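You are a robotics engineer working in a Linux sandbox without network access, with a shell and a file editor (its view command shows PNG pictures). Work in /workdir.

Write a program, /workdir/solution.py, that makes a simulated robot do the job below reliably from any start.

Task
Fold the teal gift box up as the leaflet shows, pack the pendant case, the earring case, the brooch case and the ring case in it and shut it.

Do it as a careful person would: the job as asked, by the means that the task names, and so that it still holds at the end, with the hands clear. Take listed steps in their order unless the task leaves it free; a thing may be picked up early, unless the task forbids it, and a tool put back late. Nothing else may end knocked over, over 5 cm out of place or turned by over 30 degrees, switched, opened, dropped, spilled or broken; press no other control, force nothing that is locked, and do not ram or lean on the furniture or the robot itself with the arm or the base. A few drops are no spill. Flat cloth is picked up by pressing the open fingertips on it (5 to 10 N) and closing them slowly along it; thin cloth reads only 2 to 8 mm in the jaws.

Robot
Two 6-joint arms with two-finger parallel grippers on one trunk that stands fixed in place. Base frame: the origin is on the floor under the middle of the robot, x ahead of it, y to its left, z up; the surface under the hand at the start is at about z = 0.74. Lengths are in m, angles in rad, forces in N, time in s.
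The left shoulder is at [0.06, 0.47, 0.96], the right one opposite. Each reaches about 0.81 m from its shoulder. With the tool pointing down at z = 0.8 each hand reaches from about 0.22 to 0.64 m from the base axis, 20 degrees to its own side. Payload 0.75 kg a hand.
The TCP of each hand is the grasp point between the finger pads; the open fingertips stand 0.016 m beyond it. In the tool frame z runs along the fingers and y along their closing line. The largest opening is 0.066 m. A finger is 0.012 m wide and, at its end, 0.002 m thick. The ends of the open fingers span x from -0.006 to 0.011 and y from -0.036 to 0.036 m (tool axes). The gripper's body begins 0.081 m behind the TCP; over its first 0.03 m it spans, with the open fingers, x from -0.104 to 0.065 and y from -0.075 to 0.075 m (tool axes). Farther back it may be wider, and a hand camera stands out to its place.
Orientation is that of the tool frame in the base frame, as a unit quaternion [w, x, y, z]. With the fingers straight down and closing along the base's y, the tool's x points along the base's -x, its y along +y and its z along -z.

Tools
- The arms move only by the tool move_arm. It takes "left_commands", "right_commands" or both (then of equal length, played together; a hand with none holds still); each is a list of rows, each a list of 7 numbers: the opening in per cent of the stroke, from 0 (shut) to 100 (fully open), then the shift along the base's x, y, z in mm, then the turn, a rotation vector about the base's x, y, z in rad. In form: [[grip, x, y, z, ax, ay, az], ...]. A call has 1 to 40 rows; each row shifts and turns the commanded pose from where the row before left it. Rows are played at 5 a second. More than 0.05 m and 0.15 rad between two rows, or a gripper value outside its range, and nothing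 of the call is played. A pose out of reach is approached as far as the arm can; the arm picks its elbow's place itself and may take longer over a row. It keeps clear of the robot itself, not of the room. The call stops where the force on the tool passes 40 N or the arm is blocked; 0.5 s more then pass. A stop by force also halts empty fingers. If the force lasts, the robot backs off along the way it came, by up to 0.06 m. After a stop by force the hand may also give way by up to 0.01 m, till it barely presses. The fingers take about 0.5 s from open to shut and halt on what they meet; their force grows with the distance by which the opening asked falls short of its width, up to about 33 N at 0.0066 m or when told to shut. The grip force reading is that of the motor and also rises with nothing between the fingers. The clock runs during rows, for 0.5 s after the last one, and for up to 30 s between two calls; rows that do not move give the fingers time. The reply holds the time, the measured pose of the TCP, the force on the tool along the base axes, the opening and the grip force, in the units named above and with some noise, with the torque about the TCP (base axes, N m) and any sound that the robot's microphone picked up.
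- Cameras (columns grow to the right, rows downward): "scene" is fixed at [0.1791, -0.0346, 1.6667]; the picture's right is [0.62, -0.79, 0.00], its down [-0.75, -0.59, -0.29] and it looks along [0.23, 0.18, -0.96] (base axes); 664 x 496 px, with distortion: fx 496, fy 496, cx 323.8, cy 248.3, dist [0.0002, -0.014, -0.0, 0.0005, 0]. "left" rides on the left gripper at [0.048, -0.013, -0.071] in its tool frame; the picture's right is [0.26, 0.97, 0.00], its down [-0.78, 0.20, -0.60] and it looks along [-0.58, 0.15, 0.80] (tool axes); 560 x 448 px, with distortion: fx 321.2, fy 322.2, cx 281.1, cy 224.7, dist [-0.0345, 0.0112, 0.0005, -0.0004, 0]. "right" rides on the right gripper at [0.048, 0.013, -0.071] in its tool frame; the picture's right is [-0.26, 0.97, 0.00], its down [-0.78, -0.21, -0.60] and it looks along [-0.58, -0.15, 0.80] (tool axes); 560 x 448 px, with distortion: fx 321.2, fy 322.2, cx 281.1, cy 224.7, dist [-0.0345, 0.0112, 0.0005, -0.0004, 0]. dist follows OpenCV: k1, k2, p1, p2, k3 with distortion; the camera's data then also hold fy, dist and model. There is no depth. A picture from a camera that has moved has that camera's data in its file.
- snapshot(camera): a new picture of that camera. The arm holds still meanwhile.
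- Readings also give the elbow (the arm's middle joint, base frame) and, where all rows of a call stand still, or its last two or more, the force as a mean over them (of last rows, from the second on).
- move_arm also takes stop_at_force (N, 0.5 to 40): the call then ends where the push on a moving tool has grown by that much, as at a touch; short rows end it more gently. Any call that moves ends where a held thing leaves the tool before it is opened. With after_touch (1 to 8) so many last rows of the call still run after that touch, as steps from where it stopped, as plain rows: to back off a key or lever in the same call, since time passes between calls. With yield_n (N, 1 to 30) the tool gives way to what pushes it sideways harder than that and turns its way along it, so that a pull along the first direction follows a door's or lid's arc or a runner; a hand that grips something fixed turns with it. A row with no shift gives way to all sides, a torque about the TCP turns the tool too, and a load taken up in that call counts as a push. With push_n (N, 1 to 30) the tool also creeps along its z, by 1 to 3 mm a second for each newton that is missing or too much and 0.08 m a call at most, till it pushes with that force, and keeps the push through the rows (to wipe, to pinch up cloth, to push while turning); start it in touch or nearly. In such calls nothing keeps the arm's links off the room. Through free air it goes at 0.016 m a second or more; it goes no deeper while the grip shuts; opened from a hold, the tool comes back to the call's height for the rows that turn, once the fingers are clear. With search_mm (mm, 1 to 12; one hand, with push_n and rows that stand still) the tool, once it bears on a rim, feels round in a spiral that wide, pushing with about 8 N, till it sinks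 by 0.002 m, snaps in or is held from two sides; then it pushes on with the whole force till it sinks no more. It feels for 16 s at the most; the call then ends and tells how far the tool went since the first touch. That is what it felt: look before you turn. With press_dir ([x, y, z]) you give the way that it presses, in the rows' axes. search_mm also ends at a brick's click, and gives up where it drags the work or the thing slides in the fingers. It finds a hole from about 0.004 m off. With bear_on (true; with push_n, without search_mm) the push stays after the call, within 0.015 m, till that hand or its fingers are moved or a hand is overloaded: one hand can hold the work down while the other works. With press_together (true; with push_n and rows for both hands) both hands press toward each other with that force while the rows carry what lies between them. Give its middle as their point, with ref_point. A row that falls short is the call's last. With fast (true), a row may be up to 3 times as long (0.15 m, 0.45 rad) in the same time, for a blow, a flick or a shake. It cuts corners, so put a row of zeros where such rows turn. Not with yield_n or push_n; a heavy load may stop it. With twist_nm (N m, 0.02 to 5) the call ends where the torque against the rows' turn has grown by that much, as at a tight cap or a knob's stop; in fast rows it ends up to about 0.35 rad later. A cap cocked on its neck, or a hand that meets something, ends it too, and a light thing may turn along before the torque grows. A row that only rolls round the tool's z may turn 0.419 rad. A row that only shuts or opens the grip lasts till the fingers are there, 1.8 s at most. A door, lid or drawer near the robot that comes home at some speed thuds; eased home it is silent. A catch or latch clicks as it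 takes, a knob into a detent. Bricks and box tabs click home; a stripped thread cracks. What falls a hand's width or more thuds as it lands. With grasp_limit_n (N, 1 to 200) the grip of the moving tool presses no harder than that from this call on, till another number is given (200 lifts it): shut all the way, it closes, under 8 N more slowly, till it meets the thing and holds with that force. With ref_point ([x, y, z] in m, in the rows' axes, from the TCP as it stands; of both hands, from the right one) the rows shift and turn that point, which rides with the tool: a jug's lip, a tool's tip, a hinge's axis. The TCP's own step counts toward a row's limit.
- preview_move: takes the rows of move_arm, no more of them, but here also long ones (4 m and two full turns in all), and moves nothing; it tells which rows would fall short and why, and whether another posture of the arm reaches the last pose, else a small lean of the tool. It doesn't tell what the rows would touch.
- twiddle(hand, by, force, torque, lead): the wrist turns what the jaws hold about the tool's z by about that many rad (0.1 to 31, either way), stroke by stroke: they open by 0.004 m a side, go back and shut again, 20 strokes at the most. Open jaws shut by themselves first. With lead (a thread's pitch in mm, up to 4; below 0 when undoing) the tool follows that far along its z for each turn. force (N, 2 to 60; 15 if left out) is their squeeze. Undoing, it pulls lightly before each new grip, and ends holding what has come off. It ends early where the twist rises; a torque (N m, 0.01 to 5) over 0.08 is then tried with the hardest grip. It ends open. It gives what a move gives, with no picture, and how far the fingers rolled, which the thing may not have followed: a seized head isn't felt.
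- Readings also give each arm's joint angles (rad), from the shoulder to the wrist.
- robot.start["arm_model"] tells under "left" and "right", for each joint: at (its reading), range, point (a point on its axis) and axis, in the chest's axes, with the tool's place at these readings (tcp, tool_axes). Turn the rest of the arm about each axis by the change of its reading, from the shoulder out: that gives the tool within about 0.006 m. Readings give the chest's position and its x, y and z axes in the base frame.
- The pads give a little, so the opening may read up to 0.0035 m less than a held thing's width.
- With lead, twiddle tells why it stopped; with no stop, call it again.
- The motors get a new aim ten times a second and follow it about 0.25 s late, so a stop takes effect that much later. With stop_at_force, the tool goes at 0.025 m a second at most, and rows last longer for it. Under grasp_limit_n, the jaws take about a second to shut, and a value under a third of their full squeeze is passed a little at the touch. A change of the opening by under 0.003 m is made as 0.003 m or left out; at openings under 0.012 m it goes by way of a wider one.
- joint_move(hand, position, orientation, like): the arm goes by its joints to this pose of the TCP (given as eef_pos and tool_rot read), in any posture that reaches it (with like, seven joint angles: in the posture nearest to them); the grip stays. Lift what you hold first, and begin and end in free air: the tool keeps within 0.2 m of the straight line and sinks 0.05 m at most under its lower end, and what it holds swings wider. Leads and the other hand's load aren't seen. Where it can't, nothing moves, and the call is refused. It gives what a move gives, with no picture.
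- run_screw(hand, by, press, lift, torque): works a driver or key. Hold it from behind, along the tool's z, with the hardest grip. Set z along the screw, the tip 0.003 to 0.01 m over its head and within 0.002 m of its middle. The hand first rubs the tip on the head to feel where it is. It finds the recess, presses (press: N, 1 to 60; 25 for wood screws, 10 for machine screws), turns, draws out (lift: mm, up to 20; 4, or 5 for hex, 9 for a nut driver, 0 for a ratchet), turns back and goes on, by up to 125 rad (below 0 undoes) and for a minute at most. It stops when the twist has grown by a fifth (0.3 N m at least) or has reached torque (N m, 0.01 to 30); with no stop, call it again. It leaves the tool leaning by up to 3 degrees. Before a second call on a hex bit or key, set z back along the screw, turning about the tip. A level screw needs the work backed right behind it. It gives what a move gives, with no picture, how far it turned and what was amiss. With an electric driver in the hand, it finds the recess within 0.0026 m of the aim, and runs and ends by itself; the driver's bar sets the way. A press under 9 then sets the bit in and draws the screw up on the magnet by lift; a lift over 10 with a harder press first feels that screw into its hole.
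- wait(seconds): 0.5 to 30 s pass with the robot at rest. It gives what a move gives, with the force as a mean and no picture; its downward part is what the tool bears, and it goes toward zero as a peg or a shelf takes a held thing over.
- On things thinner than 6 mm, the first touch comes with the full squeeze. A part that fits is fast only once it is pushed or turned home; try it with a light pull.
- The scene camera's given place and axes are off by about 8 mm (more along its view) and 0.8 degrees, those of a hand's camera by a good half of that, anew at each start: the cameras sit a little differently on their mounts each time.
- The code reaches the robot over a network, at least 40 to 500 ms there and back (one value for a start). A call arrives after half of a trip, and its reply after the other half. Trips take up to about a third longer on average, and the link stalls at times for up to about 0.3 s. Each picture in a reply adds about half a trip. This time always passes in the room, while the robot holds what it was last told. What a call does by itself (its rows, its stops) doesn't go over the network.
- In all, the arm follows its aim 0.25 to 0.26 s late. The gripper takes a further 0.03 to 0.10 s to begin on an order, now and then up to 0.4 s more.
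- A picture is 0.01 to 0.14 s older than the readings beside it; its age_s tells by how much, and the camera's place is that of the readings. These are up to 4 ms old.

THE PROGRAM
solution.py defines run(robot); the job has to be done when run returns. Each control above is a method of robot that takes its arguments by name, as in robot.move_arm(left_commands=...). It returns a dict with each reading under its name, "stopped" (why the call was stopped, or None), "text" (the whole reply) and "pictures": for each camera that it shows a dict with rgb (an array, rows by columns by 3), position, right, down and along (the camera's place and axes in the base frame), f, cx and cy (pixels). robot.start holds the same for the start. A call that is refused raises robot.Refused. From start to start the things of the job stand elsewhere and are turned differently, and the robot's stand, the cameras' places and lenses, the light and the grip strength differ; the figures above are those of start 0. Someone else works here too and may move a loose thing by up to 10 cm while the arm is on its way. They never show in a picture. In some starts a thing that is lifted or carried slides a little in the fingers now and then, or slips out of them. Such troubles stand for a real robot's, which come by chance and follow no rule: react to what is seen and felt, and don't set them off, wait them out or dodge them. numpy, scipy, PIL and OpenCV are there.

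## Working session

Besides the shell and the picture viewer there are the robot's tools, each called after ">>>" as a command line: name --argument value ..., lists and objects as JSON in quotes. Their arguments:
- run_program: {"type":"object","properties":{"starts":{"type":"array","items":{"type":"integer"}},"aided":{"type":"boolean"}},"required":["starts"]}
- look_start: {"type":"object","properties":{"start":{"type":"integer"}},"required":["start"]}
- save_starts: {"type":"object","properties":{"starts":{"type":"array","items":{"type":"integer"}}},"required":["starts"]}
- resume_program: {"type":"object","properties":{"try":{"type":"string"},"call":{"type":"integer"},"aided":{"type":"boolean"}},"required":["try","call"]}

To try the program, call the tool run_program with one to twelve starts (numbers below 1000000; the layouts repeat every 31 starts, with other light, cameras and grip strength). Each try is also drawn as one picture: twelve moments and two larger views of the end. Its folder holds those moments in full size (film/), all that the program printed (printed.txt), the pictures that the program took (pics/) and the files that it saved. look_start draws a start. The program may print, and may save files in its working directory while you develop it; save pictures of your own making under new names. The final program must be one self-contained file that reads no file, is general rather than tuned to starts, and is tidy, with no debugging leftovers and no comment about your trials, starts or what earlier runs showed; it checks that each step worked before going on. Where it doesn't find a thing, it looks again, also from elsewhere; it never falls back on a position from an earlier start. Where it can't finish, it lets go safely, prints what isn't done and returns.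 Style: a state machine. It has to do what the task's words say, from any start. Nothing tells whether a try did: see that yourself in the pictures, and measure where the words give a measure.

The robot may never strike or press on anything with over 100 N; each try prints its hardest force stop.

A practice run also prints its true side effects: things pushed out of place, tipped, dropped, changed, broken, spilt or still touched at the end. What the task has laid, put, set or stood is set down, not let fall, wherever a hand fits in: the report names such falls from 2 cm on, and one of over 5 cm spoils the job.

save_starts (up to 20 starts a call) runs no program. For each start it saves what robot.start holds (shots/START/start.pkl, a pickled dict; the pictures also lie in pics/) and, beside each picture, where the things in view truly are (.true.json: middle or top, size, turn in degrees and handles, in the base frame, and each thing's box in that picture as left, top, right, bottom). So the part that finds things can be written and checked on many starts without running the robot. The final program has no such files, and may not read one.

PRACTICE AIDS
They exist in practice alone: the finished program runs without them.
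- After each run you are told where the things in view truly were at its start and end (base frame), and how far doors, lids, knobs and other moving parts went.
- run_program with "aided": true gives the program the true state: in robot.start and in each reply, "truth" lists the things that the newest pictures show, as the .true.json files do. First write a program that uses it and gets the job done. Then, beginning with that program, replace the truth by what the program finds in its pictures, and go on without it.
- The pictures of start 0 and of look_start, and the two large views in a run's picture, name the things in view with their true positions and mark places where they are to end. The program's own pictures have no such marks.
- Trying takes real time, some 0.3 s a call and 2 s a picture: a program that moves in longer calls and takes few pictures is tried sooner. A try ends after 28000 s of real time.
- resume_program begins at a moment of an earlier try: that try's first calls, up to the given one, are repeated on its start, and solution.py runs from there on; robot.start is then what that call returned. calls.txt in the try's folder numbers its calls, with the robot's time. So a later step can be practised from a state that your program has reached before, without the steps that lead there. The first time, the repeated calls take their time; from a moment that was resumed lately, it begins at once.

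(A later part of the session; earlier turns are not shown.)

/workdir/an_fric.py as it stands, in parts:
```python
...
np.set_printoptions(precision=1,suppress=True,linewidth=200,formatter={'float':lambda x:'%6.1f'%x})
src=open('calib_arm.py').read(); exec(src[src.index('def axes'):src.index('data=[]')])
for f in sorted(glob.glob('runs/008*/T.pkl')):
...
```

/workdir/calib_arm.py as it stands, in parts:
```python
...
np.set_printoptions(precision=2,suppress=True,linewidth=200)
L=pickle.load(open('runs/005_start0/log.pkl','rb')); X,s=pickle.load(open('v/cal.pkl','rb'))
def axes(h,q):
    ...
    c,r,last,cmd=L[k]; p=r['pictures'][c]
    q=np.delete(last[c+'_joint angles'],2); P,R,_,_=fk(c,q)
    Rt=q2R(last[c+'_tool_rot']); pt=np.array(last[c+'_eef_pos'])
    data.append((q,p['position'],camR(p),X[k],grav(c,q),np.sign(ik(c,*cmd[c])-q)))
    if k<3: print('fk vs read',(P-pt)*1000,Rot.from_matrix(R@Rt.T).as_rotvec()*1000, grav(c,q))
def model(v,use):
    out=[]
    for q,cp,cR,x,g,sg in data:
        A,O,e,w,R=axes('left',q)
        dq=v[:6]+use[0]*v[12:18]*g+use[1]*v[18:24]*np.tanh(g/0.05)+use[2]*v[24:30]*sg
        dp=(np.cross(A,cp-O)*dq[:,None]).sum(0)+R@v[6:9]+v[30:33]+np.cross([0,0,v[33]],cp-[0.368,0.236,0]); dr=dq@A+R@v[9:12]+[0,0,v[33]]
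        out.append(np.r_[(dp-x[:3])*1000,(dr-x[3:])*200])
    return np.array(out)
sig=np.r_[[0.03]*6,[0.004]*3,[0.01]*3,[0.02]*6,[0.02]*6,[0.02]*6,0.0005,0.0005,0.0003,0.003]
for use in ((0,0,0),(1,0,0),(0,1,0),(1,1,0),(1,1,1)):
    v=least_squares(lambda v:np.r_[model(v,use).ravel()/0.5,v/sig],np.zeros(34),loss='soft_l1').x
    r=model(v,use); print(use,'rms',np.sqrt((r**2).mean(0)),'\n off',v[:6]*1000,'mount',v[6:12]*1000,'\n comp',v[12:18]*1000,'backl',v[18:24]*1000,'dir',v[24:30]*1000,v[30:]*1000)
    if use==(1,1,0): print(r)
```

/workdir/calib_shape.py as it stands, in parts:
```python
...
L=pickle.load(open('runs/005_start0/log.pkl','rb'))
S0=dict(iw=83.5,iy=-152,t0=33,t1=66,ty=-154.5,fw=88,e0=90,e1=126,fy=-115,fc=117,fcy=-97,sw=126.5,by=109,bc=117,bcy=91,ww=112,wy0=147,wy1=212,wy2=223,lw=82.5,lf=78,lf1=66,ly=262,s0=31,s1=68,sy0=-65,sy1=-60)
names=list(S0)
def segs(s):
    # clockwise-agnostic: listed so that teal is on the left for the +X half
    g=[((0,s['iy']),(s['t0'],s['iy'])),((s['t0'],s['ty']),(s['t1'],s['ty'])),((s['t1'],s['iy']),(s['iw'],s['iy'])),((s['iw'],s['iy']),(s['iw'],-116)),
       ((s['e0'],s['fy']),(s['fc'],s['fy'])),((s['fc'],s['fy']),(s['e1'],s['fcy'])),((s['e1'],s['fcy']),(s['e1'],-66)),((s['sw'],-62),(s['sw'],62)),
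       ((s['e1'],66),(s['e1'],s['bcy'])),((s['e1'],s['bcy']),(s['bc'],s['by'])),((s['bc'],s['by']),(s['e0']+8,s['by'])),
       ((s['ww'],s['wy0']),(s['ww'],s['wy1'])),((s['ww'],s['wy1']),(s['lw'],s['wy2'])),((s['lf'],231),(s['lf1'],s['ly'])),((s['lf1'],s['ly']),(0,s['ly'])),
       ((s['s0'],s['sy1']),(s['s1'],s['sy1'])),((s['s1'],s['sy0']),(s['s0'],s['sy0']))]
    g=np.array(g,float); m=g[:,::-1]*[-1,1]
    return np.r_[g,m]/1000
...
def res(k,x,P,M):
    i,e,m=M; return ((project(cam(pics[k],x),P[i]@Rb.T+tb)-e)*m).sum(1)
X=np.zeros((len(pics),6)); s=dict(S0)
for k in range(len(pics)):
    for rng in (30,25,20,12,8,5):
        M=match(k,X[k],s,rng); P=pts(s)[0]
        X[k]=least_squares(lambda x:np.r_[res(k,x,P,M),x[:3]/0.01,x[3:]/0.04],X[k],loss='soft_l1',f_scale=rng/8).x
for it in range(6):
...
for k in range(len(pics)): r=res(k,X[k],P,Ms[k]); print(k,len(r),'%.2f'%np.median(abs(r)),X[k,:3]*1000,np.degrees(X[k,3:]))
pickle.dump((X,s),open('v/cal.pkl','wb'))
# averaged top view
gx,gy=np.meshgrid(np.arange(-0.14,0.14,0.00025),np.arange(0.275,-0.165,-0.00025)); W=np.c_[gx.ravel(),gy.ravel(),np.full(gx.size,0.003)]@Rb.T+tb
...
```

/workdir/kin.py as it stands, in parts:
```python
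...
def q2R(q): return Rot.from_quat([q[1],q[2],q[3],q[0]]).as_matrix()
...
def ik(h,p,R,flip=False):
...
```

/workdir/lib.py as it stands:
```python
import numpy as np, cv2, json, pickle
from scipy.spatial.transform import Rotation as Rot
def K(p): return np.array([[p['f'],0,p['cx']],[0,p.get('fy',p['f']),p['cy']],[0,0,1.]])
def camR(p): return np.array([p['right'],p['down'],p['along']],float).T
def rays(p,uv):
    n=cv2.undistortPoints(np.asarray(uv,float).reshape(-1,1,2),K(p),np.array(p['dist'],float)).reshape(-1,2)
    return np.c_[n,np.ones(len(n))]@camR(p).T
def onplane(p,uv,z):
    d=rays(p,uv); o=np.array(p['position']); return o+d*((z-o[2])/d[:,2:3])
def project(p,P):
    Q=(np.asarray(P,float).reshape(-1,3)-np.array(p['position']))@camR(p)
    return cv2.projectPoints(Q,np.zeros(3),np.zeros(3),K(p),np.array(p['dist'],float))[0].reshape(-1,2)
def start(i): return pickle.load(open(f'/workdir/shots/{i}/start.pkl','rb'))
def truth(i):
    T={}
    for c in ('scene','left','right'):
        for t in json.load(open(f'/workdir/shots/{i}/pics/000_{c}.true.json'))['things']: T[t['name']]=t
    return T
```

View /workdir/v/a.png

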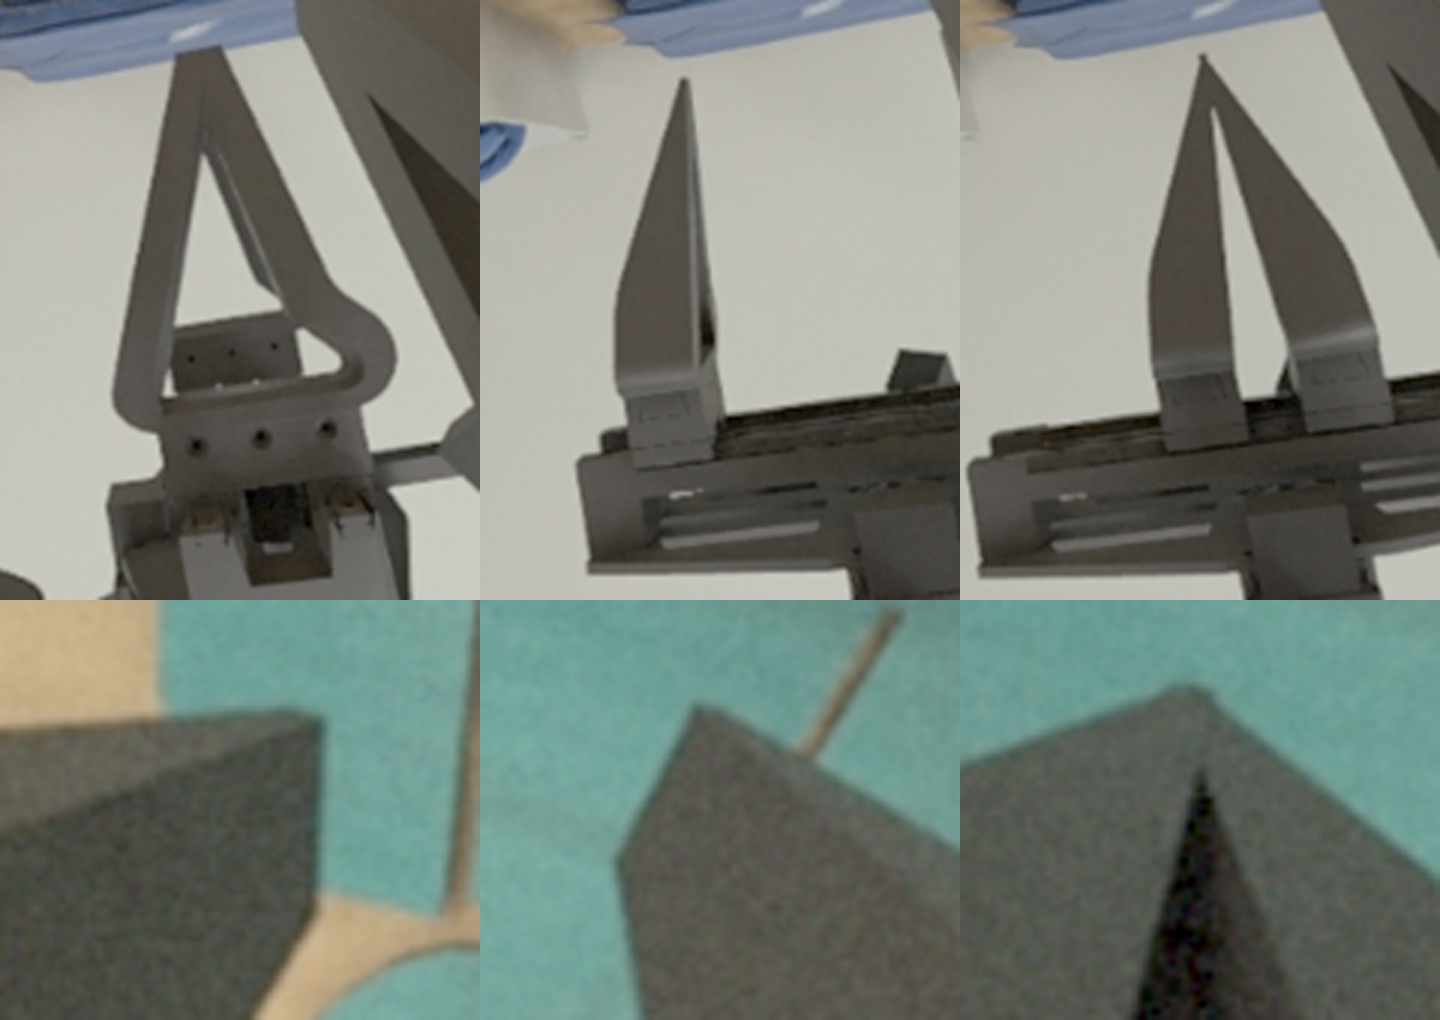

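```bash
cd /workdir; python3 -c "
from lib import *; from kin import *
np.set_printoptions(precision=2,suppress=True,linewidth=200)
L=pickle.load(open('runs/006_start0/log.pkl','rb'))
for k in range(4):
    c,r,last,cmd=L[k]; print(last['left_gripper_width'],last['left_gripper_force'])
c,r,last,cmd=L[0]; p=r['pictures'][c]; R=q2R(last['left_tool_rot']); t=np.array(last['left_eef_pos'])
uv=np.array([(153.7,129.7),(381.7,187.3),(153,161.7),(367.7,213.3)])-0.5
d=rays(p,uv)@R; o=(p['position']-t)@R; print(o*1000)
for a,b in ((0,1),(2,3)):
    s=np.linalg.lstsq(np.c_[-d[a],d[b]],[0,0.066,0],rcond=None)[0]; print((o+d[a]*s[0])*1000,(o+d[b]*s[1])*1000)
# side view: finger outline on plane
for k,pts,ax in ((4,[(176,53),(222,46),(330,278),(398,352),(113,400),(160,430),(365,400),(108,490),(405,460)],1),):
    c,r,last,cmd=L[k]; p=r['pictures'][c]; R=q2R(last['left_tool_rot']); t=np.array(last['left_eef_pos'])
    uv=np.array(pts)/3+[280,180]-0.5; d=rays(p,uv)@R; o=(p['position']-t)@R
    for y in (-0.035,-0.055): P=o+d*((y-o[1])/d[:,1:2]); print(y,((P-P[0])*1000)[:,[0,2]].round(0).tolist())
c,r,last,cmd=L[7]; p=r['pictures'][c]; R=q2R(last['left_tool_rot']); t=np.array(last['left_eef_pos'])
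uv=(np.array([(1203,55),(1148,285),(1152,370),(1235,375),(1290,355),(1345,245),(1377,340),(1213,110),(972,465),(978,572)])-[960,0])/3+[260,190]-0.5; d=rays(p,uv)@R; o=(p['position']-t)@R
for x in (0.0,0.02): P=o+d*((x*np.sign(o[0])-o[0])/d[:,0:1]); print(x,np.sign(o[0]),((P-P[0])*1000)[:,[1,2]].round(0).tolist())
"
```

```text
0.066 0.2
0.0399 0.1
0.0201 0.0
0.0 25.7
[ 46.43 -12.5  -70.67]
[  8.76 -37.51  12.47] [ 8.26 28.49 12.24]
[ -1.03 -37.55  12.95] [-1.64 28.45 12.6 ]
-0.035 [[0.0, 0.0], [10.0, -1.0], [22.0, -53.0], [32.0, -71.0], [-28.0, -71.0], [-19.0, -79.0], [24.0, -79.0], [-33.0, -90.0], [29.0, -93.0]]
-0.055 [[0.0, 0.0], [9.0, -1.0], [20.0, -48.0], [29.0, -64.0], [-25.0, -64.0], [-18.0, -71.0], [21.0, -72.0], [-30.0, -81.0], [26.0, -84.0]]
0.0 -1.0 [[0.0, 0.0], [25.0, -54.0], [28.0, -75.0], [8.0, -80.0], [-6.0, -77.0], [-24.0, -53.0], [-27.0, -77.0], [0.0, -14.0], [79.0, -92.0], [82.0, -118.0]]
0.02 -1.0 [[0.0, 0.0], [23.0, -50.0], [26.0, -69.0], [8.0, -73.0], [-5.0, -71.0], [-22.0, -49.0], [-25.0, -71.0], [0.0, -13.0], [72.0, -84.0], [75.0, -109.0]]
```

```bash
cd /workdir; python3 - <<'E'
s=open('calib_shape.py').read()
s=s.replace("S0=dict(iw=83.5,iy=-152,t0=33,t1=66,ty=-154.5,fw=88,e0=90,e1=126,fy=-115,fc=117,fcy=-97,sw=126.5,by=109,bc=117,bcy=91,ww=112,wy0=147,wy1=212,wy2=223,lw=82.5,lf=78,lf1=66,ly=262,s0=31,s1=68,sy0=-65,sy1=-60)",
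"S0=dict(iw=80.5,iw0=83.5,iy=-152.5,t0=32,t1=63,ty=-155.5,e0=89.5,e1=124.5,fy=-116.5,fc=114.5,fcy=-96.7,sw=126.5,by=109.6,bc=114.5,bcy=89.7,ww=113.8,wy0=147,wy1=211,wy2=223.2,lw=82.6,lf=77,lf1=66,ly=261.7,s0=29,s1=66,sy0=-64.4,sy1=-59.7)")
s=s.replace("((s['iw'],s['iy']),(s['iw'],-116))","((s['iw'],s['iy']),(s['iw0'],-113.5))")
s=s[:s.index('# averaged top view')]
s=s.replace("pickle.dump((X,s),open('v/cal.pkl','wb'))","""H=[]
for k in range(len(pics)):
    r=res(k,X[k],P,Ms[k]); J=np.array([(res(k,X[k]+1e-5*e,P,Ms[k])-r)/1e-5 for e in np.eye(6)]).T; J=J[abs(r)<1]; H.append(J.T@J/0.6**2)
pickle.dump((X,s,H),open('v/cal.pkl','wb'))""")
open('calib_shape.py','w').write(s)
s=open('calib_arm.py').read()
s=s.replace("X,s=pickle","X,s,H=pickle").replace("    if k<3: print('fk","    if 0: print('fk").replace("q=np.delete(last[c+'_joint angles'],2)","q=ik(c,last[c+'_eef_pos'],q2R(last[c+'_tool_rot']))")
s=s.replace("np.r_[model(v,use).ravel()/0.5,v/sig]","np.r_[white(model(v,use)).ravel(),v/sig]")
s=s.replace("sig=np.r_","Wm=[np.linalg.cholesky(np.linalg.inv(np.linalg.inv(h)+np.diag([0.0002]*3+[0.001]*3)**2)).T for h in H]\ndef white(r): return np.array([w@(x/np.repeat([1000,200],3)) for w,x in zip(Wm,r)])\nsig=np.r_")
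s=s.replace("print(use,'rms',","print(use,'chi',np.sqrt((white(r)**2).mean()),'rms',").replace("    if use==(1,1,0): print(r)","    if use==(0,0,0): print(np.c_[r,np.sqrt((white(r)**2).mean(1))])")
open('calib_arm.py','w').write(s)
E
python3 calib_shape.py 2>/dev/null| head -1; python3 calib_arm.py
```

```text
{'iw': 80.6, 'iw0': 83.7, 'iy': -153.0, 't0': 32.0, 't1': 63.0, 'ty': -155.9, 'e0': 89.5, 'e1': 124.5, 'fy': -116.6, 'fc': 114.4, 'fcy': -96.6, 'sw': 126.4, 'by': 109.5, 'bc': 114.7, 'bcy': 89.8, 'ww': 114.1, 'wy0': 147.0, 'wy1': 210.5, 'wy2': 223.0, 'lw': 82.5, 'lf': 77.0, 'lf1': 65.9, 'ly': 261.5, 's0': 29.0, 's1': 66.0, 'sy0': -64.2, 'sy1': -59.5}
(0, 0, 0) chi 0.9153330190288226 rms [0.98 0.71 0.69 0.49 0.85 0.47] 
 off [ 13.17  -7.26   4.84 -19.86 -20.68  34.91] mount [-1.1   5.11  4.28  3.5  -0.5  -3.21] 
 comp [ 0. -0.  0. -0. -0.  0.] backl [-0. -0. -0. -0.  0. -0.] dir [ 0. -0. -0. -0.  0.  0.] [-3.88  0.13 -0.2   5.46]
[[-0.51 -0.65  0.03  0.35 -0.24  0.01  0.72]
 [ 0.35  0.18 -0.08 -0.18  0.26  0.49  1.01]
 [ 0.66 -0.64 -0.12  0.1   0.89  0.13  1.43]
 [ 0.19 -0.04 -0.07  0.12  0.21  0.07  0.27]
 [ 0.04 -0.21 -0.21  0.31 -0.04  0.02  0.26]
 [-0.21 -0.8  -0.6   0.76 -0.37 -0.03  0.97]
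 [-0.53 -0.2  -0.16  0.13 -0.12 -0.04  0.45]
 [-0.92  0.69  0.11 -0.29 -0.65 -0.39  1.04]
 [-0.34 -0.68  0.33  0.48 -0.08  0.03  0.74]
 [-0.01  0.87 -1.07 -1.21 -0.22  0.03  0.69]
 [-1.97  0.08  0.09 -0.34 -1.58  0.87  0.62]
 [ 0.96  0.09  1.93  0.34  1.72 -0.15  0.77]
 [ 0.36  0.86 -0.03 -0.32  0.02 -0.1   1.47]
 [-0.34 -0.21  1.25 -0.05  0.52  0.03  0.82]
 [ 1.22  1.36 -0.4  -0.75  0.75  0.87  0.99]
 [-2.82  1.51 -0.96 -0.75 -2.28 -1.4   0.73]
 [-0.48 -0.87  0.68  0.48  0.23  0.26  1.59]
 [-0.6   0.17 -0.15 -0.02 -0.09 -0.01  0.49]]
(1, 0, 0) chi 0.8765512367133198 rms [0.97 0.68 0.7  0.5  0.85 0.46] 
 off [ 12.54  -3.66   4.1  -19.76 -20.52  34.83] mount [-1.04  5.08  4.09  3.43 -0.7  -3.07] 
 comp [-0.   -0.25 -0.37  3.27 -0.44  0.97] backl [-0. -0. -0.  0.  0.  0.] dir [ 0.  0. -0. -0.  0.  0.] [-4.38  0.14 -0.08  5.06]
(0, 1, 0) chi 0.8895673522776437 rms [0.98 0.7  0.69 0.51 0.85 0.47] 
 off [ 13.3   -5.14   3.56 -19.85 -20.76  34.67] mount [-1.14  5.06  4.31  3.47 -0.55 -3.07] 
 comp [ 0.  0.  0. -0. -0. -0.] backl [ 0.   -2.26  1.58  0.51 -0.17 12.66] dir [-0. -0. -0.  0. -0. -0.] [-3.83  0.13 -0.15  5.95]
(1, 1, 0) chi 0.8682312859821956 rms [0.97 0.69 0.7  0.5  0.86 0.47] 
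 off [ 12.72  -2.76   2.97 -19.93 -20.44  34.93] mount [-1.07  5.08  4.12  3.48 -0.6  -3.03] 
 comp [-0.   -0.24 -0.33 -0.12  3.82  0.52] backl [ 0.   -1.22  1.32  0.39 -0.81 12.12] dir [ 0. -0.  0. -0. -0.  0.] [-4.3   0.14 -0.07  5.21]
(1, 1, 1) chi 0.8437039001957372 rms [0.97 0.68 0.7  0.5  0.85 0.48] 
 off [ 12.8   -2.7    3.56 -19.62 -20.24  35.27] mount [-1.16  5.11  4.24  3.55 -0.84 -2.98] 
 comp [ 0.   -0.32 -0.4   3.71  4.27  0.27] backl [ 0.   -1.2   1.58  0.04 -0.86  5.66] dir [-0.11  0.2   0.23  0.56  0.05  0.36] [-4.22  0.14 -0.05  5.  ]
```

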